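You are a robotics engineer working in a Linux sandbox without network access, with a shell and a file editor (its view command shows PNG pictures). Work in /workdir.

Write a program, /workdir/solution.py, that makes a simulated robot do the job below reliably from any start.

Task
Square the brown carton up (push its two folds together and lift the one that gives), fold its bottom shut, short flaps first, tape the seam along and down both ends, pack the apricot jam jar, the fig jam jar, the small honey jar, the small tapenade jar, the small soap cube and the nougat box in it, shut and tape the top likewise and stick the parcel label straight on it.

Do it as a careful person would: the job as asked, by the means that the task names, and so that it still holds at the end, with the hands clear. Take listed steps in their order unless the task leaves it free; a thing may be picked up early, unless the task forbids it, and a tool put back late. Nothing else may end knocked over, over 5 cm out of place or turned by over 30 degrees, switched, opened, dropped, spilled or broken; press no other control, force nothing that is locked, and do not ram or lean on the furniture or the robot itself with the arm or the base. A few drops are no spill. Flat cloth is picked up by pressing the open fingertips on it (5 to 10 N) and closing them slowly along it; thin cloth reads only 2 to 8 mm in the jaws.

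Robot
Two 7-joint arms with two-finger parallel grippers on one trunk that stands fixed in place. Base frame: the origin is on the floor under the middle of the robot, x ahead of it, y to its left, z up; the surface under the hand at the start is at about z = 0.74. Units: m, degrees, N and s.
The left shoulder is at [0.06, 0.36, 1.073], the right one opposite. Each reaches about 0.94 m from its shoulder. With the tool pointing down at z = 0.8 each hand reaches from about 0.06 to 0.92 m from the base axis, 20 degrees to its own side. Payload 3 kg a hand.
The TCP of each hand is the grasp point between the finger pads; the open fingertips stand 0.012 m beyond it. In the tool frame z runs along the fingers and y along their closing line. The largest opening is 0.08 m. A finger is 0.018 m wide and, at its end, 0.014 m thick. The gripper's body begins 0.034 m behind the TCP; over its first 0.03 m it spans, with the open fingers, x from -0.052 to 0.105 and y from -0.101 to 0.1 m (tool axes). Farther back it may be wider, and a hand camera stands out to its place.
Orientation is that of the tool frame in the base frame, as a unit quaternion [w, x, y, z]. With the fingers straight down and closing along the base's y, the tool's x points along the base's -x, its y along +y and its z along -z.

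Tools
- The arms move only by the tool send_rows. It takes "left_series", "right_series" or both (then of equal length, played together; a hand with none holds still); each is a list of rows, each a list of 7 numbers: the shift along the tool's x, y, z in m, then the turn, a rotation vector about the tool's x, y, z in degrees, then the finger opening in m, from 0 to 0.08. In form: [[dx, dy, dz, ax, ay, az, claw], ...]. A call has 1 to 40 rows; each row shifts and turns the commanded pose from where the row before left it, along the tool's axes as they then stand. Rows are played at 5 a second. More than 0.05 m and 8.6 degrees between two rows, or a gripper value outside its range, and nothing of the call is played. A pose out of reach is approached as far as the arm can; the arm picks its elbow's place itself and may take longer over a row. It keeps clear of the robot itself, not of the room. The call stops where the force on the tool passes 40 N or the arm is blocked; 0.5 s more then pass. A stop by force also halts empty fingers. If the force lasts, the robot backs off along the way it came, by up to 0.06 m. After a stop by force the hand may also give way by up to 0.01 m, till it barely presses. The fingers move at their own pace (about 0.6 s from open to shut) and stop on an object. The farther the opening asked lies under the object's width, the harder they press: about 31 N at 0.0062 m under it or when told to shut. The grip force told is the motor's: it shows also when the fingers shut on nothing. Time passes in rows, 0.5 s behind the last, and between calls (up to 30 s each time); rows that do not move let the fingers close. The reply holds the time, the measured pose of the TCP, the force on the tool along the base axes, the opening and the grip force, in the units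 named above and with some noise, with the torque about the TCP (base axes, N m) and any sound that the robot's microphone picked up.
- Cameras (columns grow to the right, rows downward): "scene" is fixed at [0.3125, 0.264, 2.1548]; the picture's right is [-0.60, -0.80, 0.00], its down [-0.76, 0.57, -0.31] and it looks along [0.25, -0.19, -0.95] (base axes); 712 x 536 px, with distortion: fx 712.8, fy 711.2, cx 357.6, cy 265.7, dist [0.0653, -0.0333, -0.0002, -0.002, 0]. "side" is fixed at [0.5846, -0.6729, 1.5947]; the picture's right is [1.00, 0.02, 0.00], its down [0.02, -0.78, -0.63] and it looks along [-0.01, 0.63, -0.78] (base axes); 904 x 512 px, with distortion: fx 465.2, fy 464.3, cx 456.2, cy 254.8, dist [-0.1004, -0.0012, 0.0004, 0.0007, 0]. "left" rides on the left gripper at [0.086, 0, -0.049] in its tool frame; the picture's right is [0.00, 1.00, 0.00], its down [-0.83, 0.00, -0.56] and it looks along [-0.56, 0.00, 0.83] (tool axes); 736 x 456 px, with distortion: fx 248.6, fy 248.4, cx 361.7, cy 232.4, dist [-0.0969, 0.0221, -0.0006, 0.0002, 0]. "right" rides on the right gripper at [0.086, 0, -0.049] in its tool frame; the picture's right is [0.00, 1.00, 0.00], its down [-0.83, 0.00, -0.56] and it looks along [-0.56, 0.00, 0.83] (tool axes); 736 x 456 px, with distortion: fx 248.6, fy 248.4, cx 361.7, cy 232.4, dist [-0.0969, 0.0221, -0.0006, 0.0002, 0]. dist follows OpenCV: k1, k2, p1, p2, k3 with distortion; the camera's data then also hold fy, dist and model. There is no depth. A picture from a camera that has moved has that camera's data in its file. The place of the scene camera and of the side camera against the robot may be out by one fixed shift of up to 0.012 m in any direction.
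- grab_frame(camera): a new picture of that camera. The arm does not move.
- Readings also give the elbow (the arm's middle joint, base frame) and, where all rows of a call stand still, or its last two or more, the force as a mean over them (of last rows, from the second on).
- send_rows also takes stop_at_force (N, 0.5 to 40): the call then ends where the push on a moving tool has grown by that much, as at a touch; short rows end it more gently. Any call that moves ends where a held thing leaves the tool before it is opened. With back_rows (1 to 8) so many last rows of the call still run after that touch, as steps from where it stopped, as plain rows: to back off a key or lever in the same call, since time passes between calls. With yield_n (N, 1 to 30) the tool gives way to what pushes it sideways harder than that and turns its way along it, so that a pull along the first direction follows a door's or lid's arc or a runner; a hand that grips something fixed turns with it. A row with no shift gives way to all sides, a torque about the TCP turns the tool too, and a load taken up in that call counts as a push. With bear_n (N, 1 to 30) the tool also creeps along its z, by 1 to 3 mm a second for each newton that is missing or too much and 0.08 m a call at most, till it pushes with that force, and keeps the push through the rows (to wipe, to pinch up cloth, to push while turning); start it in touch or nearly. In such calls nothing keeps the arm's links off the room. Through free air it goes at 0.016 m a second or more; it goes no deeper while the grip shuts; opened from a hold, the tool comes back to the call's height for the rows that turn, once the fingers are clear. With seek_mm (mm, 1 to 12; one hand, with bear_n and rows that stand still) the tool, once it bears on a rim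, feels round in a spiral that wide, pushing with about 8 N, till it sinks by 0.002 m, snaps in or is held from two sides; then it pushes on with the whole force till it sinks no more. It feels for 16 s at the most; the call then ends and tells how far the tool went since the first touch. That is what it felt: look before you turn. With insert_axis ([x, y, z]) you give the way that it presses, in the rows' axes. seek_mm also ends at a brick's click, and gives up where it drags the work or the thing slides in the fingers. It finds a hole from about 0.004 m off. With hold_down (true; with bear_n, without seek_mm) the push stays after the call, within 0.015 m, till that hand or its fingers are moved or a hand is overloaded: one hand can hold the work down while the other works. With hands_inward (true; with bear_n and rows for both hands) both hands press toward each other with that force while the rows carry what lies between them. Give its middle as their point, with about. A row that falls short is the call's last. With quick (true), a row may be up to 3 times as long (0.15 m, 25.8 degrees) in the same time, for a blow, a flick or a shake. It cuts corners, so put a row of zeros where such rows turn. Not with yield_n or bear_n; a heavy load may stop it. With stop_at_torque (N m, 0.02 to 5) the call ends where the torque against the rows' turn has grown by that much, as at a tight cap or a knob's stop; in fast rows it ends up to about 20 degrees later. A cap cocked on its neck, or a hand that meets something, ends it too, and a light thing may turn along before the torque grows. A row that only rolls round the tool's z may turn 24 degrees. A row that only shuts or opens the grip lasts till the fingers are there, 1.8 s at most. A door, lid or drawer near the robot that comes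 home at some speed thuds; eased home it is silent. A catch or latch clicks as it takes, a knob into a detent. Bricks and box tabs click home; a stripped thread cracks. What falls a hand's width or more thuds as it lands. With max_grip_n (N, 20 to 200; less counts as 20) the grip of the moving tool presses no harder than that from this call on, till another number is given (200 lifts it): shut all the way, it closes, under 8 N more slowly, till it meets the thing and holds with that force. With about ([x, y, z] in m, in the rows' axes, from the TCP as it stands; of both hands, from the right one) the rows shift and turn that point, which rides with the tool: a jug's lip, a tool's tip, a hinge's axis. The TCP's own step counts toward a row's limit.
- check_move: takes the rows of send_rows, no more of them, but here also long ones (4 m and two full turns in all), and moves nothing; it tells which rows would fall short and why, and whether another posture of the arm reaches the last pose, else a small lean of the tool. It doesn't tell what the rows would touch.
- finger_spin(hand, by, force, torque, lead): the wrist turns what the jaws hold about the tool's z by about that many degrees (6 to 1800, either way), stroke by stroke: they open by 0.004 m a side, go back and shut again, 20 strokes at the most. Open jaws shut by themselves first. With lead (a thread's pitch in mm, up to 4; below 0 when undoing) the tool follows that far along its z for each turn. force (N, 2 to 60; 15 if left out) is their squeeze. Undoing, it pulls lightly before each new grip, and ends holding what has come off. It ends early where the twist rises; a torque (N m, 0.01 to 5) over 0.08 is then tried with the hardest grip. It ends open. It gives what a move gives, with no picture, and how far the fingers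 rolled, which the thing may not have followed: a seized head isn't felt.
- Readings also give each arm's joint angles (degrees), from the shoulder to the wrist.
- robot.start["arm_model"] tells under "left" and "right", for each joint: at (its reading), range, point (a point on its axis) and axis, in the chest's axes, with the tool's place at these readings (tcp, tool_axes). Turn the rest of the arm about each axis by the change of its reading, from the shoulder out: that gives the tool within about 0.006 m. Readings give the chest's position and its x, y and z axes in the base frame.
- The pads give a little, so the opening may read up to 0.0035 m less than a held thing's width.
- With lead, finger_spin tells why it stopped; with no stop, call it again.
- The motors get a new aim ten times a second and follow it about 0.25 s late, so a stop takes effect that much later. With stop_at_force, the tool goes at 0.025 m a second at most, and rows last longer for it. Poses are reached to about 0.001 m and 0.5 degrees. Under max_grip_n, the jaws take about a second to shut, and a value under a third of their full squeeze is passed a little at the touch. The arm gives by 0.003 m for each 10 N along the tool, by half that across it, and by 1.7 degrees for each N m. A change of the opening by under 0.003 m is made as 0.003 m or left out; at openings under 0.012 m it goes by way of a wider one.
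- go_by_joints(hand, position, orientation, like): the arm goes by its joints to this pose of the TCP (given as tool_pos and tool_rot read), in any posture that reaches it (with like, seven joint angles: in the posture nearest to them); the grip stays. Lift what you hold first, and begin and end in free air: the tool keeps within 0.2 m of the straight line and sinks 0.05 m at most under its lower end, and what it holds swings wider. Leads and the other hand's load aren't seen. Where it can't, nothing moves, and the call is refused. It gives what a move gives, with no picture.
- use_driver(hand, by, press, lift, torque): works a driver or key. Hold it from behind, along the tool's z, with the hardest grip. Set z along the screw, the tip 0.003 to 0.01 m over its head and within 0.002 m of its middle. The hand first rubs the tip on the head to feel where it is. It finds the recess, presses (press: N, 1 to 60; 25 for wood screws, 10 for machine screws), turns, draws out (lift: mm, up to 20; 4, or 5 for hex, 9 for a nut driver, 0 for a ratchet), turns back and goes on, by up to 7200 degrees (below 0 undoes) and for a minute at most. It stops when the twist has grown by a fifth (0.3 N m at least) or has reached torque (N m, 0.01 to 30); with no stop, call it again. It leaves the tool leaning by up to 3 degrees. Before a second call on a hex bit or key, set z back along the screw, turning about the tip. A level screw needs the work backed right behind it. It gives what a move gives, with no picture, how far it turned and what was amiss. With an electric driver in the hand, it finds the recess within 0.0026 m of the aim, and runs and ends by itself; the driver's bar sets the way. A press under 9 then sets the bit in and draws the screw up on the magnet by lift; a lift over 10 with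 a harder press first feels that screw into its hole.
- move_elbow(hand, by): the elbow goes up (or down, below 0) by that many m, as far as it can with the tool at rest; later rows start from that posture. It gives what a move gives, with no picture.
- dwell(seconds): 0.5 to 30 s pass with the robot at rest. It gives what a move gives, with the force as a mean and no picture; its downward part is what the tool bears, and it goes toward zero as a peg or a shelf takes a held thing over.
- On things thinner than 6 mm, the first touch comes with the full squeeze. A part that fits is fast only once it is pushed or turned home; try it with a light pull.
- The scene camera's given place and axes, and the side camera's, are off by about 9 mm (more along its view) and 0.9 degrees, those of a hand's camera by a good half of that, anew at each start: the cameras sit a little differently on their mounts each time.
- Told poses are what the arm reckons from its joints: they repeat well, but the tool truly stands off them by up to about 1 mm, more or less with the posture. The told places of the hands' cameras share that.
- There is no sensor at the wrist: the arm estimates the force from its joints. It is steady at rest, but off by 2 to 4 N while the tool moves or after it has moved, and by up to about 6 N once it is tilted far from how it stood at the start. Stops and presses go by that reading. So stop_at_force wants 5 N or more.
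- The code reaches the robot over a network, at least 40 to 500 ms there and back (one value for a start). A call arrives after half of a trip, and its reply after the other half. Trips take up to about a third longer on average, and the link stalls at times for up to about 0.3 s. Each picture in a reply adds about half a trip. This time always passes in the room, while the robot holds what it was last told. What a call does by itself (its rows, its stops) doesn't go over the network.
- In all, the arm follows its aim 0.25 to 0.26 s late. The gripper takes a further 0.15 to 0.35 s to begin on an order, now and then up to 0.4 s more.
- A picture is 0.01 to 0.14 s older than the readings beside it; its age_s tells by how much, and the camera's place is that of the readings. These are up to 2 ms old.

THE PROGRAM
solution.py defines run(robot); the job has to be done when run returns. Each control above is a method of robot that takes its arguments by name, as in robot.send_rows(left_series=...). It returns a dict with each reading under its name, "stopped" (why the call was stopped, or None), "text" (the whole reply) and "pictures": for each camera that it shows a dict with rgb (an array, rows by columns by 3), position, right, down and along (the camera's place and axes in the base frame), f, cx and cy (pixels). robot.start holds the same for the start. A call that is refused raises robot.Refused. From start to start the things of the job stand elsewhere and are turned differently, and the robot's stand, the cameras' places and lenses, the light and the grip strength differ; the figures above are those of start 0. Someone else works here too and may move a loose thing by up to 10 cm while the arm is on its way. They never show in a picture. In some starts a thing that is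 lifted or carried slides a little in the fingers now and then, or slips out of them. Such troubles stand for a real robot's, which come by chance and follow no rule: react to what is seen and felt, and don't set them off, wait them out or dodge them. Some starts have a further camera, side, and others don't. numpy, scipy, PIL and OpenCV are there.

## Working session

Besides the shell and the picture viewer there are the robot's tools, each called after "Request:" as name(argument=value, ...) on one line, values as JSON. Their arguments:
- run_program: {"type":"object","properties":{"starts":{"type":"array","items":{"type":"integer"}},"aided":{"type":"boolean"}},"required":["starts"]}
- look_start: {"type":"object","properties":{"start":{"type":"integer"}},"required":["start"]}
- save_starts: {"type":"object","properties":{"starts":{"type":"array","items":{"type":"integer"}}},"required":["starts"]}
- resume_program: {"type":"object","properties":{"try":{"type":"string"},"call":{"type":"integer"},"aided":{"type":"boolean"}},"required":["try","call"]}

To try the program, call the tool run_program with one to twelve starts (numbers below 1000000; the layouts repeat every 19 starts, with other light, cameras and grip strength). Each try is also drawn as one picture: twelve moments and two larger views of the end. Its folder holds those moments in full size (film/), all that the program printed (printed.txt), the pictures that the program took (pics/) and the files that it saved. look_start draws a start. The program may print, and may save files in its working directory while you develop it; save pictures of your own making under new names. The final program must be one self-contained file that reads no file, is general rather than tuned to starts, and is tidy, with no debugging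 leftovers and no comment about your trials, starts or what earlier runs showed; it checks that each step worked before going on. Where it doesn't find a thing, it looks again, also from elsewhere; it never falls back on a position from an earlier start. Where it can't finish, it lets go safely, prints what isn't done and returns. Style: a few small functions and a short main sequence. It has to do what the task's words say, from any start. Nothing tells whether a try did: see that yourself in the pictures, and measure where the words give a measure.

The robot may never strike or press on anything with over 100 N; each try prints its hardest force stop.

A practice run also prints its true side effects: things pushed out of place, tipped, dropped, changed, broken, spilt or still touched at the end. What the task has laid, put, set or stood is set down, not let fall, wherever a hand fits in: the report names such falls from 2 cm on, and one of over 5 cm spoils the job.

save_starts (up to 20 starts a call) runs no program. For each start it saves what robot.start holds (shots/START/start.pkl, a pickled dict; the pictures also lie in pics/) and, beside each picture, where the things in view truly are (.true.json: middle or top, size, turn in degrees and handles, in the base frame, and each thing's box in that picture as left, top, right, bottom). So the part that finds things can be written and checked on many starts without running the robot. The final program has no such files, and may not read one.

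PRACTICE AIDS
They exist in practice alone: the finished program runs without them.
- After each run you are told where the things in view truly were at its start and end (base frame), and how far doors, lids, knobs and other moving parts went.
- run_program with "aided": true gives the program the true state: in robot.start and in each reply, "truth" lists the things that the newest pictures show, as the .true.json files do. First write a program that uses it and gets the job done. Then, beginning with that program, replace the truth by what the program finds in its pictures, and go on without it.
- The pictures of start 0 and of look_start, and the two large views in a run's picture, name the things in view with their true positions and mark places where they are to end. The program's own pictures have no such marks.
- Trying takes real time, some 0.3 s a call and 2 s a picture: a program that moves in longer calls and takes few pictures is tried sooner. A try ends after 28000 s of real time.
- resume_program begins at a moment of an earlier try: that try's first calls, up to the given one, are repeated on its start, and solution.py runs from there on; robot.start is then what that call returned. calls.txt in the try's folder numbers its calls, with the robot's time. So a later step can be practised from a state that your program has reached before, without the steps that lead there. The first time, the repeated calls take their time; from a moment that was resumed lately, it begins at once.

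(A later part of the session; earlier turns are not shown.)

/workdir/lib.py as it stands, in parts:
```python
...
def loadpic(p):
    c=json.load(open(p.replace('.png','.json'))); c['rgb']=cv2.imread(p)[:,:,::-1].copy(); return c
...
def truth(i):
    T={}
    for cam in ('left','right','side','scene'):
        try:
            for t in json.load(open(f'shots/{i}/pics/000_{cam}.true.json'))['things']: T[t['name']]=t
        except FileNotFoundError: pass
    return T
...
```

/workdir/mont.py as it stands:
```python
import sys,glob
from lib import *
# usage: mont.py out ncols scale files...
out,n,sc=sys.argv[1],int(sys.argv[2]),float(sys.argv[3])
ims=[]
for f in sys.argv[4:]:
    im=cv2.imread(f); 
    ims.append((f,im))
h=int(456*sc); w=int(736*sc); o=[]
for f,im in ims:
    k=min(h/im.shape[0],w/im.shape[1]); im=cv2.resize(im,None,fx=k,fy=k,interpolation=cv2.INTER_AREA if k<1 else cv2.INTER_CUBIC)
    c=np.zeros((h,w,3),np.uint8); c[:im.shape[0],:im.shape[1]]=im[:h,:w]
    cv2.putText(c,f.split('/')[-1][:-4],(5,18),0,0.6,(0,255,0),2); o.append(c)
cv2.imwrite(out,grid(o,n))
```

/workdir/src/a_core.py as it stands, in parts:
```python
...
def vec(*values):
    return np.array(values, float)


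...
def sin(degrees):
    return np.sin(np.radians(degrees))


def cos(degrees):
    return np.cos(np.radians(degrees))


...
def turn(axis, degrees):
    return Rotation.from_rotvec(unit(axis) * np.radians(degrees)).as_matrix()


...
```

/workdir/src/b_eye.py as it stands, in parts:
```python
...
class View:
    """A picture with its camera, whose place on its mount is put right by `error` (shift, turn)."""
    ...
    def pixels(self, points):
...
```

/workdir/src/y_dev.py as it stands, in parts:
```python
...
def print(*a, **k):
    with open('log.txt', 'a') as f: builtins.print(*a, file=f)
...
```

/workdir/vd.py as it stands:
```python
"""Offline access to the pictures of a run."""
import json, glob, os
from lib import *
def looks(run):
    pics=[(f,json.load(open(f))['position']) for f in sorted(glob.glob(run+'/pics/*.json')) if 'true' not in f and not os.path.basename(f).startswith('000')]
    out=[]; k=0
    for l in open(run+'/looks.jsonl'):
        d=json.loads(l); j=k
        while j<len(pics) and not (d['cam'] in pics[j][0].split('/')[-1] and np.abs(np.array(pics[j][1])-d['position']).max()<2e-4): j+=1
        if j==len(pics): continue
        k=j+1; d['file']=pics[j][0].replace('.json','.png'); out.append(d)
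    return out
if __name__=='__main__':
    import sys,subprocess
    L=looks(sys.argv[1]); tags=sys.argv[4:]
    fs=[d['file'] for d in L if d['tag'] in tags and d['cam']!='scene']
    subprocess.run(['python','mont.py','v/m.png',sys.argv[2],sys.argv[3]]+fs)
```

```bash
cd /workdir; ./L 059_start41 "" 170 | cut -c1-150; for s in 38 39 44 46 47 50 52 54 56; do echo; echo == $s; grep -aE "Trouble|FAILED|STOP|label off|> tape" runs/059_start$s/log.txt | cut -c1-210; done
```

```text
runs/059_start41 14:30:20
== 0 find the things t=0.0
 > 21 find apricot jam jar 660,258,0 n0 true 661,257,774 y-179 t0 [.88] 0s
 > 21 find fig jam jar 579,256,0 n0 true 579,255,774 y-179 t0 [.89] 0s
 > 21 find small honey jar 662,174,0 n0 true 663,172,774 y-179 t0 [.88] 0s
 > 21 find small tapenade jar 580,172,0 n0 true 581,170,774 y-179 t0 [.87] 0s
 > 21 find small soap cube 657,342,1 n0 true 659,342,767 y-179 t0 [.85] 0s
 > 21 find nougat box 577,341,1 n0 true 578,340,765 y-179 t0 [.9] 0s
 > 23 find tape gun 669,-342,0 n0 true 671,-344,769 y-1 t0 [.87,.27] 6s
 > 25 find label 688,-507,-2 n0 true 689,-509,815 y-92 t0 [.5,.93] 1s
 > 28 see_carton 628,-98,-123 flat | th 2 in 631,-18,813 y-123 [.52] 4s
== 1 square the carton up t=43.2
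 > 35 see_carton 605,-113,-122 flat | th 2 in 608,-32,813 y-123 [.51,.51] 8s
 > 53 see_carton 569,-101,0 tube | th 90 in 528,-102,813 y-90 [.45,.23] 4s
== 2 fold the bottom t=121.7
 > 64 see_carton 600,-48,90 (0,0,0,0) | th 86 in 600,-44,900 y-90 [.45,.2] 1s
 > 70 see_carton 600,-46,90 (53,53,0,0) | th 90 LB:54 RB:54 in 601,-47,900 y-90 [.53,.45,.49,.49] 3s
 > 79 see_carton 609,-47,-2 (53,53,0,0) | th 87 LB:54 RB:54 in 614,-49,900 y180 [.44,.2] 1s
 > 86 see_carton 607,-44,-4 (53,53,-27,-27) | th 87 BB:-26 FB:-26 LB:54 RB:54 in 611,-46,900 y178 [.5,.43,.46,.47] 3s
== 3 shut and tape the bottom t=205.1
 > 97 see_carton 603,-42,-2 (90,90,90,90) | th 89 BB:90 FB:90 LB:90 RB:90 in 604,-44,900 y178 [.4] 0s
 > 99 find tape gun 670,-343,-0 n0 true 671,-344,769 y-1 t0 [.86,.24] 6s
 > 135 find tape gun 670,-337,1 n0 true 671,-339,769 y0 t0 [.87,.24] 6s
 > 138 see_carton 606,-41,-0 (90,90,90,90) | th 89 BB:90 FB:90 LB:90 RB:90 in 608,-42,900 y180 [.47] 1s
 > tape True [np.float64(1.0),np.float64(1.0)]
== 4 turn the carton over t=353.8
 > 153 see_carton 546,-48,0 on end | th 89 FB:90 RB:90 in 589,-49,842 y-90 [.36,.23] 1s
 > 164 see_carton 569,-52,0 (0,0,0,0) | th 89 in 569,-52,747 y-1 [.51,.27] 1s
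 > 170 see_carton 568,-52,1 (0,0,-76,-65) | th 89 BT:-64 FT:-76 in 569,-53,747 y0 [.66,.49,.57,.58] 3s
 > 179 see_carton 570,-52,0 (-50,-50,-76,-65) | th 89 BT:-64 FT:-75 LT:-50 RT:-50 in 569,-53,747 y0 [.66,.54,.6,.6] 2s
== 5 pack the apricot jam jar t=455.1
 > 182 find apricot jam jar 660,258,0 n0 true 661,257,774 y-179 t0 [.88] 0s
 > 193 is_packed True apricot jam jar box 570,-52,0 true 638,-85,775 y-178 t0 [.71] 0s
== 6 pack the fig jam jar t=483.8
 > 196 find fig jam jar 578,256,0 n0 true 579,255,774 y-179 t0 [.86] 0s
 > 207 is_packed True fig jam jar box 570,-52,0 true 637,-17,775 y-177 t0 [.69] 0s
== 7 pack the small honey jar t=510.1
 > 210 find small honey jar 662,173,0 n0 true 663,172,774 y-179 t0 [.89] 0s
 > 221 is_packed True small honey jar box 570,-52,0 true 500,-83,775 y-179 t0 [.72] 0s
== 8 pack the small tapenade jar t=535.7
 > 224 find small tapenade jar 579,180,0 n0 true 581,179,774 y-178 t0 [.85] 0s
 > 235 is_packed True small tapenade jar box 570,-52,0 true 499,-18,775 y-179 t0 [.67] 0s
== 9 pack the small soap cube t=561.0
 > 238 find small soap cube 657,343,1 n0 true 659,342,767 y-179 t0 [.85] 0s
 > 249 is_packed True small soap cube box 570,-52,0 true 569,-85,765 y180 t0 [.76] 0s
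== 10 pack the nougat box t=589.0
 > 252 find nougat box 577,341,0 n0 true 577,340,765 y-179 t0 [.89] 0s
 > 263 is_packed True nougat box box 570,-52,0 true 568,-18,763 y-180 t0 [.7] 0s
== 11 fold the top t=616.7
 > 267 see_carton 570,-52,0 (-50,-50,-76,-65) | th 89 BT:-64 FT:-75 LT:-50 RT:-50 in 569,-53,747 y0 [.56] 1s
 > 274 see_carton 569,-52,0 (57,57,-76,-65) | th 89 BT:-64 FT:-75 LT:57 RT:58 in 569,-53,747 y0 [.56,.38,.5,.44] 2s
 > 280 see_carton 569,-53,1 (57,57,-27,-27) | th 89 BT:-23 FT:-28 LT:57 RT:58 in 569,-53,747 y0 [.51,.4,.46,.45] 3s
== 12 shut and tape the top t=658.6
 > 291 see_carton 569,-53,1 (90,90,90,90) | th 89 BT:90 FT:90 LB:90 LT:90 RT:90 in 569,-53,747 y0 [.39] 1s
 > 293 find tape gun 671,-337,1 n0 true 671,-339,769 y0 t0 [.87,.26] 8s
 > 328 find tape gun 672,-334,1 n0 true 672,-335,769 y1 t0 [.87,.24] 9s
 > 333 see_carton 570,-53,1 (90,90,90,90) | th 89 BT:90 FT:90 LT:90 RT:90 in 569,-53,747 y0 [.44] 1s
 > tape True [np.float64(1.0),np.float64(1.0)]
== 13 stick the label on t=816.8
 > 339 find label 688,-507,-2 n0 true 689,-509,815 y-92 t0 [.93] 1s
Trouble: a pose was out of reach
#367 park |l 630,-24,982 e 100,-172,-58 F -1,-1,2 |r 455,-20,983 e -75,233,-57 F 2,-3,-0 | th 89 BT:90 FT:90 LT:90 RT:90 in 569,-53,747 y0 NOTE ['left
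 > see_carton FAILED []
FAILED stopped in row 2 (left hand): the arm was blocked (arm near the other arm); the commanded pose is now the measured one
Stopped,as stopped in row 2 (left hand): the arm was blocked (arm near the other arm); the commanded pose is now the measured one. Not done: stick the

== 38
#102 take_gun |r 580,-242,886 e -146,52,-103 F 1,0,-0 w 0.0 | th 91 BB:87 FB:87 LB:90 RB:90 in 596,-7,900 y177 STOP stopped in row 10 (right hand): the held thing left the tool; the commanded pose is now th
Trouble: stopped in row 10 (right hand): the held thing left the tool; the commanded pose is now the measured one
   > tape True [np.float64(0.0), np.float64(1.0)]
FAILED the tape does not lie as it should

== 39
#112 take_gun |r 617,-320,820 e -109,1,-169 F 0,-0,-0 w 0.0 | th 90 BB:87 FB:86 LB:90 RB:90 in 611,-28,900 y178 STOP stopped in row 4 (right hand): the held thing left the tool; the commanded pose is now the
Trouble: stopped in row 4 (right hand): the held thing left the tool; the commanded pose is now the measured one
FAILED the tape gun finds no card to press on
#149 let_go |r 327,-12,817 e 1,1,57 F 0,-0,-0 w 22.0 | th 90 BB:89 FB:89 LB:90 RB:90 in 621,-27,900 y180 NOTE ['snap'] STOP stopped in row 5 (right hand): the force on the tool changed by as much as was asked; 

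== 44
#114 roll |r 312,-61,1000 e 7,3,27 F -2,-2,1 w 22.1 | th 90 BB:90 FB:90 LB:90 RB:90 in 407,-66,900 y178 NOTE ['rip'] STOP stopped in row 27 (right hand): the force on the tool passed its limit at 45 N (the read
FAILED stopped in row 27 (right hand): the force on the tool passed its limit at 45 N (the readings are from after the stop); the commanded pose is now the measured one
#120 let_go |r 312,-60,1000 e -0,0,240 F -2,-3,2 w 21.8 | th 90 BB:90 FB:90 LB:90 RB:90 in 408,-66,900 y178 STOP stopped in row 1 (right hand): the force on the tool changed by as much as was asked; the 

== 46
#36 slide_flat |l 744,213,755 e -0,-0,-0 F -2,-0,-1 |r 520,-94,754 e 1,0,-1 F -1,0,4 | th 2  in 640,142,813 y-126 STOP stopped in row 5 (right hand): the force on the tool passed its limit at 40 N (the reading
Trouble: stopped in row 5 (right hand): the force on the tool passed its limit at 40 N (the readings are from after the stop); the commanded pose is now the measured one
   > tape True [np.float64(0.0), np.float64(1.0)]
FAILED the tape does not lie as it should

== 47
   > tape True [np.float64(1.0), np.float64(1.0)]
#214 put_good |l 510,346,927 e -10,398,81 F 1,-1,-0 | th 90 BT:-63 FB:90 FT:-75 LT:-50 in 571,-22,747 y0 STOP stopped in row 6 (left hand): the held thing left the tool; the commanded pose is now the 
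Trouble: stopped in row 6 (left hand): the held thing left the tool; the commanded pose is now the measured one
#256 put_good |l 671,289,927 e 99,343,82 F 0,1,-0 | th 90 BT:-63 FB:90 FT:-75 LT:-50 RT:-50 in 571,-22,747 y0 STOP stopped in row 7 (left hand): the held thing left the tool; the commanded pose is now the 
Trouble: stopped in row 7 (left hand): the held thing left the tool; the commanded pose is now the measured one
#271 put_good |l 686,300,868 e 114,354,23 F -1,1,-0 | th 90 BT:-63 FB:90 FT:-75 LT:-50 RT:-50 in 571,-22,747 y0 STOP stopped in row 4 (left hand): the held thing left the tool; the commanded pose is now the 
Trouble: stopped in row 4 (left hand): the held thing left the tool; the commanded pose is now the measured one
#365 lay_gun |r 554,-324,775 e 1,1,6 F 1,1,-2 w 21.9 | th 90 BB:90 BT:90 FT:90 LT:90 in 573,-22,747 y0 STOP stopped in row 5 (right hand): the force on the tool passed its limit at 40 N (the reading
   > tape True [np.float64(1.0), np.float64(1.0)]
Trouble: it found no way there; nothing moved
   > label off [-0.0513 -0.0564] -6.007274434243873 0.15216841
   > find FAILED [0.52, 0.53, 0.49, 0.52, 0.47, 0.49, 0.46, 0.43, 0.51, 0.51, 0.36, 0.42]
FAILED the label is nowhere to be seen

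== 50
   > tape True [np.float64(1.0), np.float64(1.0)]
   > tape True [np.float64(1.0), np.float64(1.0)]
   > see_carton FAILED []
FAILED a pose was out of reach

== 52
#105 take_gun |r 656,-110,957 e -71,71,-32 F -2,-0,-2 w 0.0 | th 89 BB:88 FB:87 LB:90 RB:90 in 608,50,900 y177 STOP stopped in row 19 (right hand): the held thing left the tool; the commanded pose is now th
Trouble: stopped in row 19 (right hand): the held thing left the tool; the commanded pose is now the measured one
   > find FAILED [0.32, 0.24, 0.26, 0.23, 0.04, 0.07, 0.13, 0.18, 0.26, 0.19, 0.33, 0.28]
FAILED the tape gun is nowhere to be seen

== 54
#88 fold_long_flaps |l 577,120,982 e 3,8,33 F -1,2,6 | th 89 BB:4 FB:-28 LB:54 RB:54 in 602,19,900 y-179 STOP stopped in row 28 (left hand): the force on the tool passed its limit at 40 N (the reading
FAILED stopped in row 28 (left hand): the force on the tool passed its limit at 40 N (the readings are from after the stop); the commanded pose is now the measured one

== 56
#37 slide_flat |l 556,66,797 e -1,-0,42 F 2,-0,-1 |r 571,-313,800 e 2,1,44 F -1,0,2 | th 2  in 519,-54,813 y-88 STOP stopped in row 5 (right hand): the force on the tool passed its limit at 40 N (the reading
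Trouble: stopped in row 5 (right hand): the force on the tool passed its limit at 40 N (the readings are from after the stop); the commanded pose is now the measured one
   > tape True [np.float64(1.0), np.float64(1.0)]
   > tape True [np.float64(1.0), np.float64(1.0)]
Trouble: a pose was out of reach
   > see_carton FAILED []
FAILED a pose was out of reach
```

```bash
cd /workdir && for s in 41 50 47; do echo == $s; sed -n '/== 13/,$p' runs/059_start$s/log.txt | sed -e 's/ STATE.*//; s/| th [^N]*in [0-9,-]* y[-0-9]*//' | cut -c1-260 | grep -v "^#.*\(find\|park\)" | head -24; done; for s in 41 47 50 56; do grep -a "on end" runs/059_start$s/log.txt | grep see_ | cut -c1-140; done
```

```text
== 41
== 13 stick the label on t=816.8
   > 339 find label 688,-507,-2 n0 true 689,-509,815 y-92 t0 [0.93] 1s
#340 take_label |r 649,-498,1050 e -1,1,0 F 3,0,0 
#341 take_label |r 644,-498,986 e 0,0,0 F 3,-1,2 
#342 take_label |r 604,-497,864 e 1,0,1 F 0,-1,-0 
#343 take_label |r 644,-499,836 e -0,0,0 F 1,-2,1 
#344 take_label |r 645,-499,838 e 1,-0,3 F 3,-2,2 w 0.3 
#345 take_label |r 644,-498,1035 e 0,0,-0 F 1,-1,-1 w 0.3 
#347 lay_label |r 537,-18,1039 e -0,0,0 F 1,-2,-1 w 0.3 
#348 lay_label |r 537,-18,949 e 0,0,0 F 1,-3,-0 w 0.3 
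#351 lay_label |r 519,-19,867 e -0,-0,0 F 2,-1,-1 w 0.3 
#354 lay_label |l 609,-24,865 e -1,1,0 F 1,-1,1 
#355 lay_label |l 610,-24,853 e 0,0,5 F -2,2,12 
#358 lay_label |r 518,-19,867 e -1,-0,0 F 1,-3,-0 
#359 lay_label |r 466,-19,873 e -1,-0,-1 F 3,-1,-1 
#362 lay_label |r 457,-20,971 e -15,234,-67 F 1,-2,-1  NOTE ['right hand out of reach, approached as far as the arm can: row 3 (row 3: the arm would meet the other arm; short by 0.007 m and 0.0 degrees)']
Trouble: a pose was out of reach
#363 let_go |l 610,-24,853 e 0,0,0 F 1,-0,1 
#364 let_go |l 632,-24,972 e 0,0,-5 F 0,-1,-1 
#365 let_go |r 457,-20,971 e -0,0,0 F 2,-1,-0 
#366 let_go |r 456,-19,975 e 24,-21,-107 F 2,-2,-0  NOTE ['right hand out of reach, approached as far as the arm can: row 1 (row 1: the arm would meet the other arm; short by 0.015 m and 0.0 degrees)']
   > see_carton FAILED []
FAILED stopped in row 2 (left hand): the arm was blocked (arm near the other arm); the commanded pose is now the measured one
#371 let_go |l 632,-22,978 e 2,2,-3 F -0,2,0 
== 50
== 13 stick the label on t=790.8
   > 346 find label 636,-512,6 n0 true 636,-512,815 y-83 t0 [0.92] 1s
#347 take_label |r 599,-517,1053 e 1,1,1 F -0,0,-2 
#348 take_label |r 590,-519,987 e 0,-0,-0 F 0,1,-1 
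#349 take_label |r 550,-523,866 e -0,-0,1 F -2,-0,-0 
#350 take_label |r 591,-518,837 e 0,1,0 F -1,1,-1 
#351 take_label |r 589,-519,837 e -1,-0,-0 F -2,2,-2 w 0.4 
#352 take_label |r 590,-519,1036 e -1,-1,-1 F -1,0,-1 w 0.4 
#354 lay_label |r 542,-15,1040 e 0,-0,0 F -1,1,-2 w 0.4 
#355 lay_label |r 543,-14,949 e 0,1,-0 F -0,-0,0 w 0.4 
#358 lay_label |r 523,-15,868 e -1,0,-0 F -1,0,-1 w 0.4 
#361 lay_label |l 615,-11,867 e -2,1,2 F 2,-3,-1 
#362 lay_label |l 615,-12,853 e -1,0,5 F -4,-3,8 
#365 lay_label |r 523,-15,868 e -1,0,-0 F -2,0,-2 
#366 lay_label |r 472,-15,874 e -0,0,-0 F 0,-0,-2 
#369 lay_label |r 477,-242,1038 e -2,0,-0 F -1,0,-1 
#370 lay_label |l 528,-12,864 e 6,1,2 F -0,1,0 
#371 lay_label |l 520,-12,864 e -2,1,2 F 1,-1,-2 
   > see_carton FAILED []
FAILED a pose was out of reach
#376 let_go |l 528,80,988 e 0,0,0 F 1,1,-2 
#377 let_go |l 529,80,1118 e 1,0,0 F -1,0,-0 
#378 let_go |r 504,-241,1040 e -0,0,0 F -2,0,0 
#379 let_go |r 504,-241,1042 e 16,10,-123 F -2,-0,-1  NOTE ['right hand out of reach, approached as far as the arm can: row 1 (row 1: joint 6 at its end (1 is at the shoulder); short by 0.016 m and 0.0 degrees)']
== 47
== 13 stick the label on t=869.8
   > 379 find label 612,-464,7 n0 true 612,-463,815 y-83 t0 [0.94] 1s
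#380 take_label |r 574,-471,1052 e 0,-1,1 F -1,-0,1 
#381 take_label |r 566,-472,987 e 0,-0,0 F -0,1,4 
#382 take_label |r 526,-477,866 e 1,-1,1 F -1,-1,4 
#383 take_label |r 566,-472,837 e 0,-0,0 F -1,0,3 
#384 take_label |r 565,-472,837 e -0,-1,0 F -4,-0,4 w 0.4 
#385 take_label |r 566,-472,1037 e 0,-1,-0 F 1,-1,4 w 0.4 
Trouble: it found no way there; nothing moved
#388 let_go |l 450,283,1082 e -0,0,0 F 1,-0,-0 
#389 let_go |l 450,283,1213 e -0,-0,1 F 2,1,0 |  in 573,-22,747 y0
#390 let_go |r 566,-473,1037 e -0,-0,0 F 1,-1,3 |  in 573,-22,747 y0
#391 let_go |r 534,-483,1149 e -1,-0,-0 F 1,-0,2 |  in 573,-22,747 y0
   > 394 see_carton 573,-23,1 (90, 90, 90, 90)  [0.45] 1s
   > label off [-0.0513 -0.0564] -6.007274434243873 0.15216841
   > find FAILED [0.52, 0.53, 0.49, 0.52, 0.47, 0.49, 0.46, 0.43, 0.51, 0.51, 0.36, 0.42]
FAILED the label is nowhere to be seen
#422 let_go |l 532,177,1040 e 0,-0,0 F 3,-1,-1 
#423 let_go |l 532,176,1171 e -0,-1,1 F 1,0,0 
#424 let_go |r 740,-268,980 e 0,0,0 F 1,1,2 
#425 let_go |r 740,-268,1111 e -0,-0,0 F 2,0,2 
Stopped, as the label is nowhere to be seen. Not done: stick the label on; take the hands clear
   > 153 see_carton 546,-48,0 on end | th 89 FB:90 RB:90 in 589,-49,842 y-90 [0.36, 0.23] 1s
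   > 151 see_carton 557,-20,-0 on end | th 90 BB:90 RB:90 in 601,-20,843 y94 [0.53, 0.3] 1s
   > 156 see_carton 546,-41,2 on end | th 91 FB:90 RB:90 in 588,-40,844 y92 [0.43, 0.23] 1s
   > 163 see_carton 547,-87,7 on end | th 89 BB:90 FB:90 in 590,-81,842 y-83 [0.39, 0.2] 1s
```

```bash
cd /workdir && python vd.py runs/059_start41 3 0.62 label_held label_over label_down label_pressed label_out
```

```text
(no output)
```

View /workdir/v/m.png

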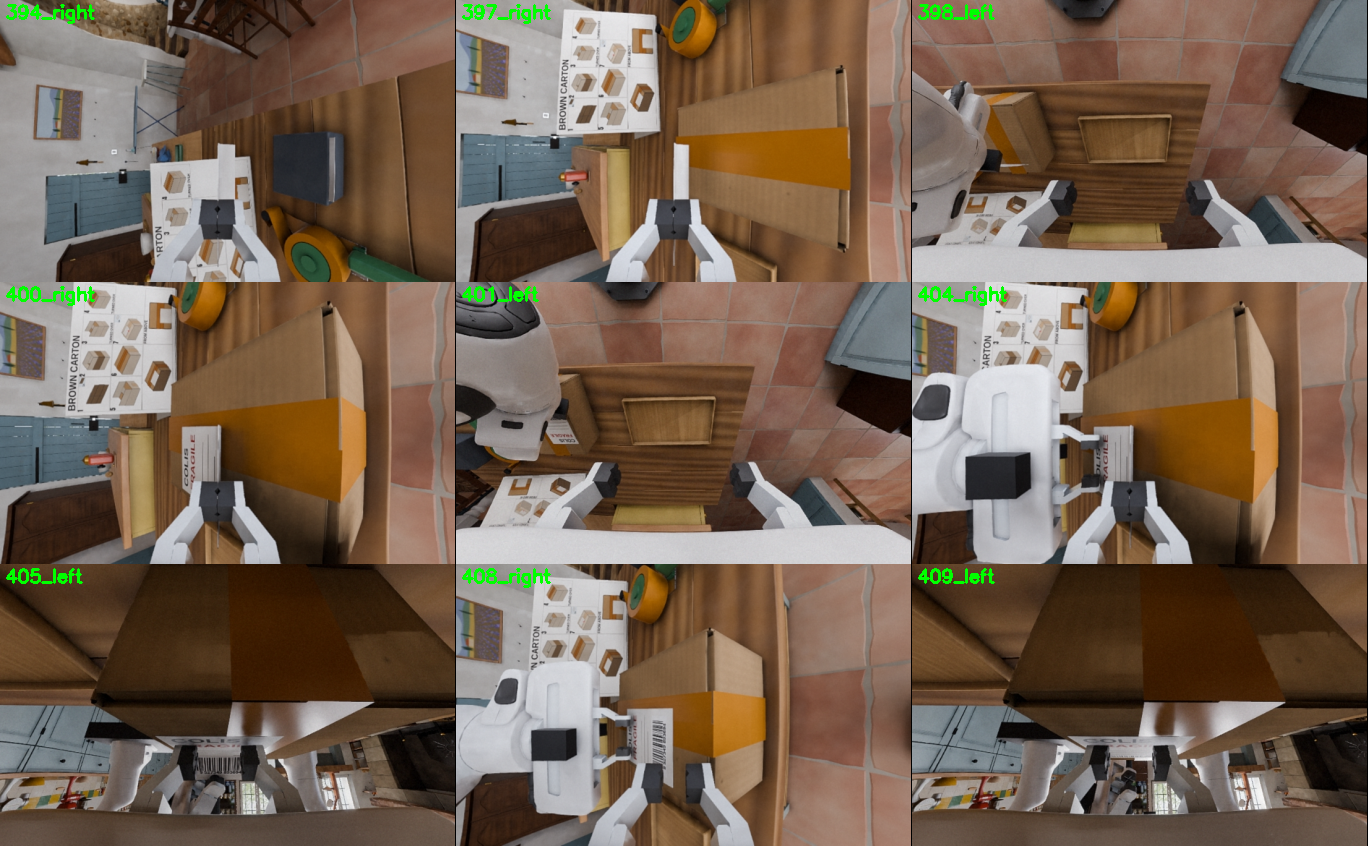

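View /workdir/runs/059_start50/film.png

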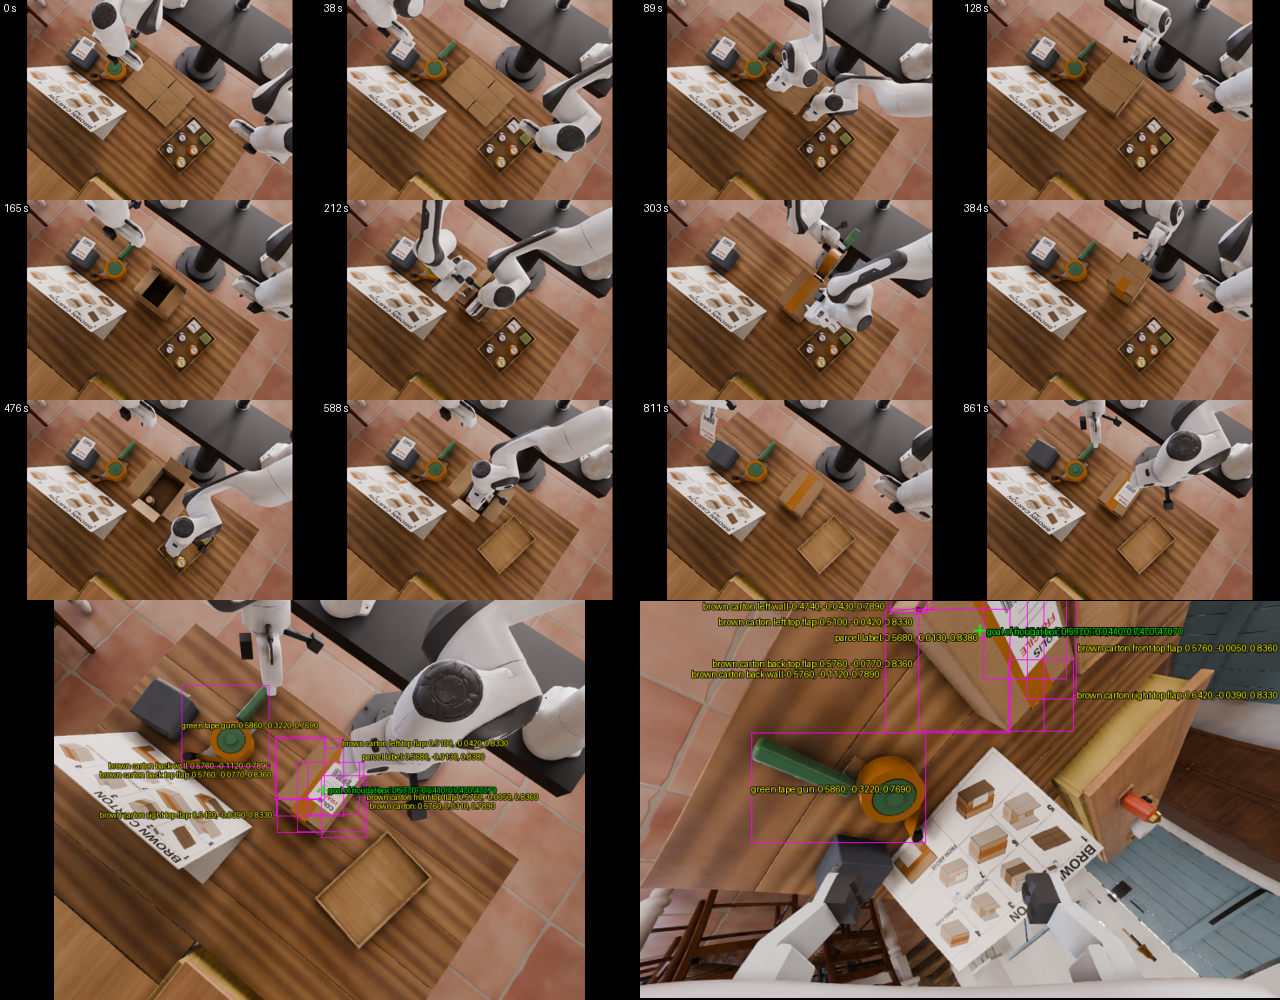

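```bash
cd /workdir && ls runs/059_start50/film; python - <<'EOF'
import json
for l in open('runs/059_start50/looks.jsonl'):
    d=json.loads(l)
for k,t in d['truth'].items():
    if 'goal' in k or 'label' in k or 'inside' in k: print(k,{a:b for a,b in t.items() if a not in('name','box')})
import lib
for k,t in lib.truth(12).items():
    if 'goal' in k and 'label' in k or 'label' in k or 'inside' in k: print(k,{a:b for a,b in t.items() if a not in('name','box')})
EOF
for s in 50 56; do sed -n '/== 13/,$p' runs/059_start$s/log.txt | grep -a "NOTE" | cut -c1-400; done
```

```text
00_0s.png
01_38s.png
02_89s.png
03_128s.png
04_165s.png
05_212s.png
06_303s.png
07_384s.png
08_476s.png
09_588s.png
10_811s.png
11_861s.png
brown carton inside {'top': [0.577, -0.041, 0.747], 'size': [0.188, 0.128], 'yaw': 1.0}
parcel label {'centre': [0.568, -0.013, 0.838], 'size': [0.076, 0.114, 0.0], 'yaw': -89.0, 'tilt': 0, 'foot_top_z': [0.838, 0.838]}
brown carton inside {'top': [0.53, 0.001, 0.813], 'size': [0.188, 0.128], 'yaw': -95.0}
parcel label {'centre': [0.636, -0.512, 0.815], 'size': [0.076, 0.114, 0.0], 'yaw': -83.0, 'tilt': 0, 'foot_top_z': [0.814, 0.816]}
#372 park |l 528,80,988 e -8,-79,-52 F 1,1,-2 |r 504,-241,1040 e -32,-0,-0 F -2,1,1 | th 90 BT:90 FB:90 FT:90 LB:90 LT:90 RT:90 in 577,-41,747 y1 NOTE ['right hand out of reach, approached as far as the arm can: row 9 (row 9: joint 6 at its end (1 is at the shoulder); short by 0.004 m and 7.0 degrees)']
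#379 let_go |r 504,-241,1042 e 16,10,-123 F -2,-0,-1 | th 90 BT:90 FT:90 LT:90 RT:90 in 577,-41,747 y1 NOTE ['right hand out of reach, approached as far as the arm can: row 1 (row 1: joint 6 at its end (1 is at the shoulder); short by 0.016 m and 0.0 degrees)']
#364 lay_label |l 653,-27,930 e 39,25,66 F 1,1,-1 | th 89 BT:90 FB:90 FT:90 LB:90 LT:90 in 572,-80,747 y0 NOTE ['left hand out of reach, approached as far as the arm can: row 27 (row 27: the arm is stretched; short by 0.027 m and 3.0 degrees)']
#366 let_go |l 653,-26,940 e -20,0,-116 F 1,2,-1 | th 89 BT:90 FB:90 FT:90 LB:90 LT:90 in 572,-80,747 y0 NOTE ['left hand out of reach, approached as far as the arm can: row 1 (row 1: the arm is stretched; short by 0.01 m and 0.0 degrees)']
#369 park |l 651,-24,959 e 117,-145,-81 F 2,1,-2 |r 491,-59,1011 e -43,221,-29 F -1,2,2 | th 89 BB:90 BT:90 FB:90 FT:90 LT:90 in 571,-80,747 y0 NOTE ['left hand out of reach, approached as far as the arm can: row 1 (row 1: the arm is stretched; short by 0.011 m and 0.0 degrees)']
#374 let_go |l 650,-24,962 e -21,1,-121 F 1,3,-1 | th 89 BB:90 BT:90 FB:90 FT:90 LB:90 LT:90 RT:90 in 571,-80,747 y0 NOTE ['left hand out of reach, approached as far as the arm can: row 1 (row 1: the arm is stretched; short by 0.014 m and 0.0 degrees)']
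```

```bash
cd /workdir && python - <<'EOF'
from off import *
import json
run='runs/059_start50'; L=looks(run)
d=[d for d in L if d['tag']=='is_taped' and d['cam']=='right'][0]
v=View(loadpic(d['file']),vec(*d['err']))
t=[e['truth']['carton leaflet'] for e in L if 'carton leaflet' in e['truth']][0]; print(t)
c=vec(*t['centre']); R=turn(Z,t['yaw']); u=R@X; w=R@(Y*sin(30))+Z*cos(30)
a,b=np.meshgrid(np.arange(-.22,.22,.0004),np.arange(.15,-.15,-.0004))
ims=[]
for d in [e for e in L if e['cam']=='right' and e['tag'] in('is_taped',)][:1]:
    v=View(loadpic(d['file']),vec(*d['err']))
    ims.append(cv2.remap(v.rgb[:,:,::-1].copy(),v.pixels(c+a[...,None]*u+b[...,None]*w),None,cv2.INTER_CUBIC))
cv2.imwrite('v/m.png',np.vstack(ims))
EOF
```

```text
{'name': 'carton leaflet', 'centre': [0.853, -0.343, 0.873], 'size': [0.42, 0.193, 0.265], 'yaw': -90.0, 'tilt': 0, 'foot_top_z': [0.74, 1.005]}
```

View /workdir/v/m.png

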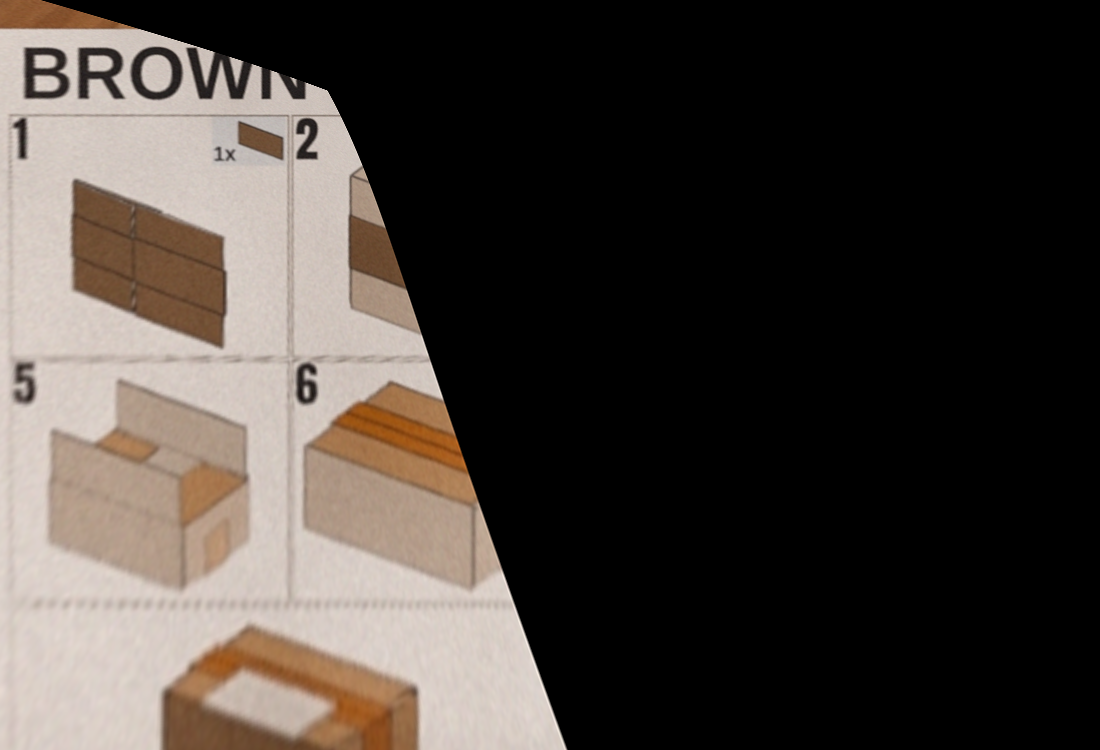

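```bash
cd /workdir && f(){ sed -e 's/ STATE.*//; s/[BFLR][BT]:\(90\|89\) //g; s/th 90 //; s/rip, //g; s/the commanded pose.*//; s/stopped in //' | cut -c1-170; }; echo == 44; sed -n '/== 3/,$p' runs/059_start44/log.txt | f | sed -n '9,32p'; echo == 39;  sed -n '/== 3/,$p' runs/059_start39/log.txt | f | sed -n '12,56p'; echo == 54;  sed -n '/== 3/,$p' runs/059_start54/log.txt | f | head -5; grep -a see_carton runs/059_start54/log.txt | tail -1
```

```text
== 44
#94 fold_long_flaps |l 572,-68,921 e -1,-1,5 F 2,2,8 | in 619,-74,900 y178
#95 fold_long_flaps |r 627,-228,1027 e -1,2,1 F -2,-1,-1 | in 619,-75,900 y178
#96 park |r 569,-275,1075 e -1,2,0 F -1,-0,-0 | in 619,-75,900 y178
   > 97 see_carton 610,-78,-3 (90, 90, 90, 90) | in 619,-75,900 y178 [0.39] 0s
#98 find |r 572,-391,981 e -1,2,1 F 0,-1,1 | in 619,-75,900 y178
   > 99 find tape gun 598,-397,1 n0 true 603,-398,769 y1 t0 [0.69, 0.22] 6s
#100 grip_gun |r 551,-412,814 e -1,2,0 F -2,-0,2 | in 619,-75,900 y178
#101 grip_gun |r 552,-412,769 e -1,2,-0 F -1,-2,1 | in 619,-75,900 y178
#102 grip_gun |r 551,-412,769 e -1,2,-0 F -0,-3,-0 w 21.8 | in 619,-75,900 y178
#103 take_gun |r 726,-399,990 e -0,1,0 F -2,1,-2 w 21.8 | in 619,-75,900 y178
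#104 roll |r 806,-86,1035 e -1,2,1 F -1,-4,-3 w 21.8 | in 619,-75,900 y178
#105 roll |r 801,-85,1036 e -0,2,2 F 0,-1,-2 w 21.8 | in 619,-75,900 y178
#106 roll |r 792,-86,1036 e 1,1,3 F 6,-3,-5 w 22.1 | in 618,-75,900 y177
#107 roll |r 791,-85,1086 e 0,2,2 F 6,-2,-4 w 22.1 | in 618,-75,900 y177 NOTE ['rip']
#108 roll |r 787,-85,1102 e 0,2,2 F 4,-2,-1 w 21.8 | in 618,-75,900 y177 NOTE ['rip']
#109 roll |r 779,-85,1105 e 2,1,8 F 10,-1,6 w 22.1 | in 618,-75,900 y177
#110 roll |r 699,-82,1109 e 3,1,8 F 8,-1,8 w 28.8 | in 617,-75,900 y177
#111 run_tape |l 592,-19,918 e -1,0,0 F 1,-0,1 | in 418,-64,900 y177 NOTE ['snap']
#112 roll |r 401,-66,1062 e 20,2,10 F -1,-2,-4 w 21.8 | in 418,-64,900 y177
#113 roll |r 381,-65,1053 e -0,3,1 F 0,-2,-2 w 21.8 | in 414,-64,900 y177
#114 roll |r 312,-61,1000 e 7,3,27 F -2,-2,1 w 22.1 | in 407,-66,900 y178 NOTE ['rip'] STOP row 27 (right hand): the force on the tool passed its limit at 45 N (the readi
FAILED row 27 (right hand): the force on the tool passed its limit at 45 N (the readings are from after the stop); 
#118 let_go |l 592,-19,918 e 0,-1,0 F 1,-1,0 | in 408,-66,900 y178
#119 let_go |l 593,9,1036 e 0,-1,1 F 1,-0,-2 | in 408,-66,900 y178
== 39
   > 106 see_carton 611,-26,-3 (90, 90, 90, 90) | in 611,-27,900 y178 [0.44] 0s
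#107 find |r 634,-318,980 e -0,1,0 F 0,-2,2 | in 611,-27,900 y178
   > 108 find tape gun 665,-319,2 n0 true 664,-318,769 y1 t0 [0.93, 0.4] 6s
#109 grip_gun |r 620,-335,814 e 1,1,0 F -0,1,2 | in 611,-27,900 y178
#110 grip_gun |r 620,-335,769 e 0,1,0 F -0,1,1 | in 611,-27,900 y178
#111 grip_gun |r 620,-335,769 e -0,1,0 F -1,-0,1 w 22.0 | in 611,-27,900 y178
#112 take_gun |r 617,-320,820 e -109,1,-169 F 0,-0,-0 w 0.0 | BB:87 FB:86 in 611,-28,900 y178 STOP row 4 (right hand): the held thing left the tool; 
Trouble: row 4 (right hand): the held thing left the tool; 
#113 let_go |r 616,-320,821 e -0,0,0 F 0,-0,-0 | BB:87 FB:86 in 611,-28,900 y178
#114 let_go |r 618,-323,950 e -1,0,-1 F 1,-1,3 | BB:87 FB:86 in 611,-28,900 y178
#115 find |r 635,-318,980 e -0,0,0 F -0,-2,5 | BB:87 FB:86 in 611,-28,900 y178
   > 116 find tape gun 665,-317,3 n0 true 664,-316,769 y2 t0 [0.93, 0.4] 6s
#117 grip_gun |r 620,-335,814 e 0,0,-0 F -1,-1,0 | BB:87 FB:86 in 611,-28,900 y178
#118 grip_gun |r 619,-335,769 e -1,0,-0 F 0,-0,1 | BB:87 FB:86 in 611,-28,900 y178
#119 grip_gun |r 620,-335,769 e 1,0,0 F 0,0,1 w 22.0 | BB:87 FB:86 in 611,-28,900 y178
#120 take_gun |r 726,-320,989 e 0,-0,-1 F -1,-0,-2 w 22.0 | BB:87 FB:86 in 611,-29,900 y178
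#121 roll |r 807,-34,1032 e -0,1,-1 F 0,-2,-2 w 22.0 | BB:87 FB:86 in 611,-29,900 y178
#122 roll |r 802,-34,1034 e 1,1,0 F -2,-1,-2 w 22.0 | BB:87 FB:86 in 611,-29,900 y178
#123 roll |r 792,-34,1034 e 0,1,0 F 0,-1,-2 w 22.0 | BB:87 FB:86 in 611,-29,900 y178
#124 roll |r 787,-34,1034 e 1,1,1 F 3,0,-2 w 22.0 | BB:87 FB:86 in 610,-29,900 y178
#125 roll |r 785,-34,1034 e 1,1,0 F 6,-0,-3 w 22.0 | BB:87 FB:86 in 610,-29,900 y178
#126 roll |r 783,-34,1034 e 1,0,0 F 5,-0,-3 w 22.0 | BB:87 FB:86 in 610,-29,900 y178
#127 roll |r 782,-34,1034 e 1,-0,1 F 4,-1,-2 w 22.0 | BB:88 FB:86 in 609,-29,900 y178
#128 roll |r 782,-34,1034 e 2,0,1 F 5,-1,-3 w 22.0 | BB:88 FB:87 in 609,-29,900 y178
#129 roll |r 781,-34,1035 e 2,0,1 F 6,-1,-2 w 22.0 | BB:88 FB:87 in 609,-29,900 y178
#130 roll |r 779,-34,1084 e 1,0,-0 F 6,0,-2 w 22.4 | BB:88 FB:87 in 609,-29,900 y177 NOTE ['rip']
#131 roll |r 774,-33,1100 e 0,1,0 F 0,1,-1 w 22.0 | BB:88 FB:88 in 609,-29,900 y177
#132 roll |r 764,-32,1098 e -0,1,2 F -1,-3,4 w 22.0 | in 609,-29,900 y177 NOTE ['rip']
#133 roll |r 697,-30,1103 e -0,1,1 F 1,0,4 w 22.0 | in 609,-28,900 y177 NOTE ['rip']
#134 run_tape |l 594,32,922 e 1,-1,5 F -1,-0,2 | in 609,-28,900 y177
#135 roll |r 402,-16,1063 e 20,-0,11 F -0,1,2 w 22.0 | in 609,-28,900 y177 NOTE ['rip']
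#136 roll |r 381,-16,1053 e -0,0,1 F 1,-1,2 w 22.0 | in 609,-28,900 y177 NOTE ['rip']
#137 roll |r 305,-12,973 e -0,1,-0 F -0,-1,-1 w 22.0 | in 610,-29,900 y177
#138 roll |r 311,-12,974 e 0,1,1 F 0,-0,-3 w 22.0 | in 610,-29,900 y178
#139 roll |r 317,-12,973 e -0,1,0 F -1,-0,-1 w 22.0 | in 610,-29,900 y178
#140 roll |r 320,-12,973 e -0,1,0 F -4,-1,-2 w 22.0 | in 610,-29,900 y178
#141 roll |r 322,-13,973 e -1,1,0 F -4,-0,-2 w 22.0 | in 613,-28,900 y179
#142 roll |r 325,-12,974 e -0,1,1 F 0,-0,-1 w 22.0 | in 617,-27,900 y180
#143 roll |r 326,-12,973 e -0,1,0 F -1,-1,-2 w 22.0 | in 618,-27,900 y-180
FAILED the tape gun finds no card to press on
#147 let_go |l 594,32,922 e 0,0,-0 F 1,-0,2 | in 618,-27,900 y-180
#148 let_go |l 596,61,1039 e 0,1,-1 F 0,-0,-1 | in 619,-27,900 y180
#149 let_go |r 327,-12,817 e 1,1,57 F 0,-0,-0 w 22.0 | in 621,-27,900 y180 NOTE ['snap'] STOP row 5 (right hand): the force on the tool changed by as much as was asked; t
#150 let_go |r 327,-12,817 e -0,0,-0 F -0,-0,1 | in 622,-27,900 y180
#151 let_go |r 324,-52,906 e -1,-0,-1 F 1,-2,-0 | in 622,-27,900 y180
== 54
== 3 shut and tape the bottom t=205.0
#84 fold_long_flaps |l 613,-5,1021 e 1,-1,-0 F -1,0,2 |r 635,-148,943 e -0,0,-1 F -0,1,2 | th 89 BB:-26 FB:-26 LB:54 RB:54 in 614,-17,900 y178
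#85 fold_long_flaps |l 614,-5,918 e 2,-1,1 F 1,0,5 | th 89 BB:-26 FB:-26 in 603,-17,900 y178
#86 fold_long_flaps |r 639,-67,937 e -0,-0,-0 F -1,-2,1 | th 92 BB:20 FB:-26 in 599,9,900 y178
#87 fold_long_flaps |l 616,33,1020 e 1,-1,0 F 0,0,0 | th 89 BB:4 FB:-26 LB:54 RB:54 in 601,21,900 y-180
   > 83 see_carton 612,-17,-3 (53, 53, -27, -27) | th 89 BB:-26 FB:-26 LB:54 RB:54 in 614,-17,900 y178 [0.58, 0.49, 0.54, 0.53] 2s
```

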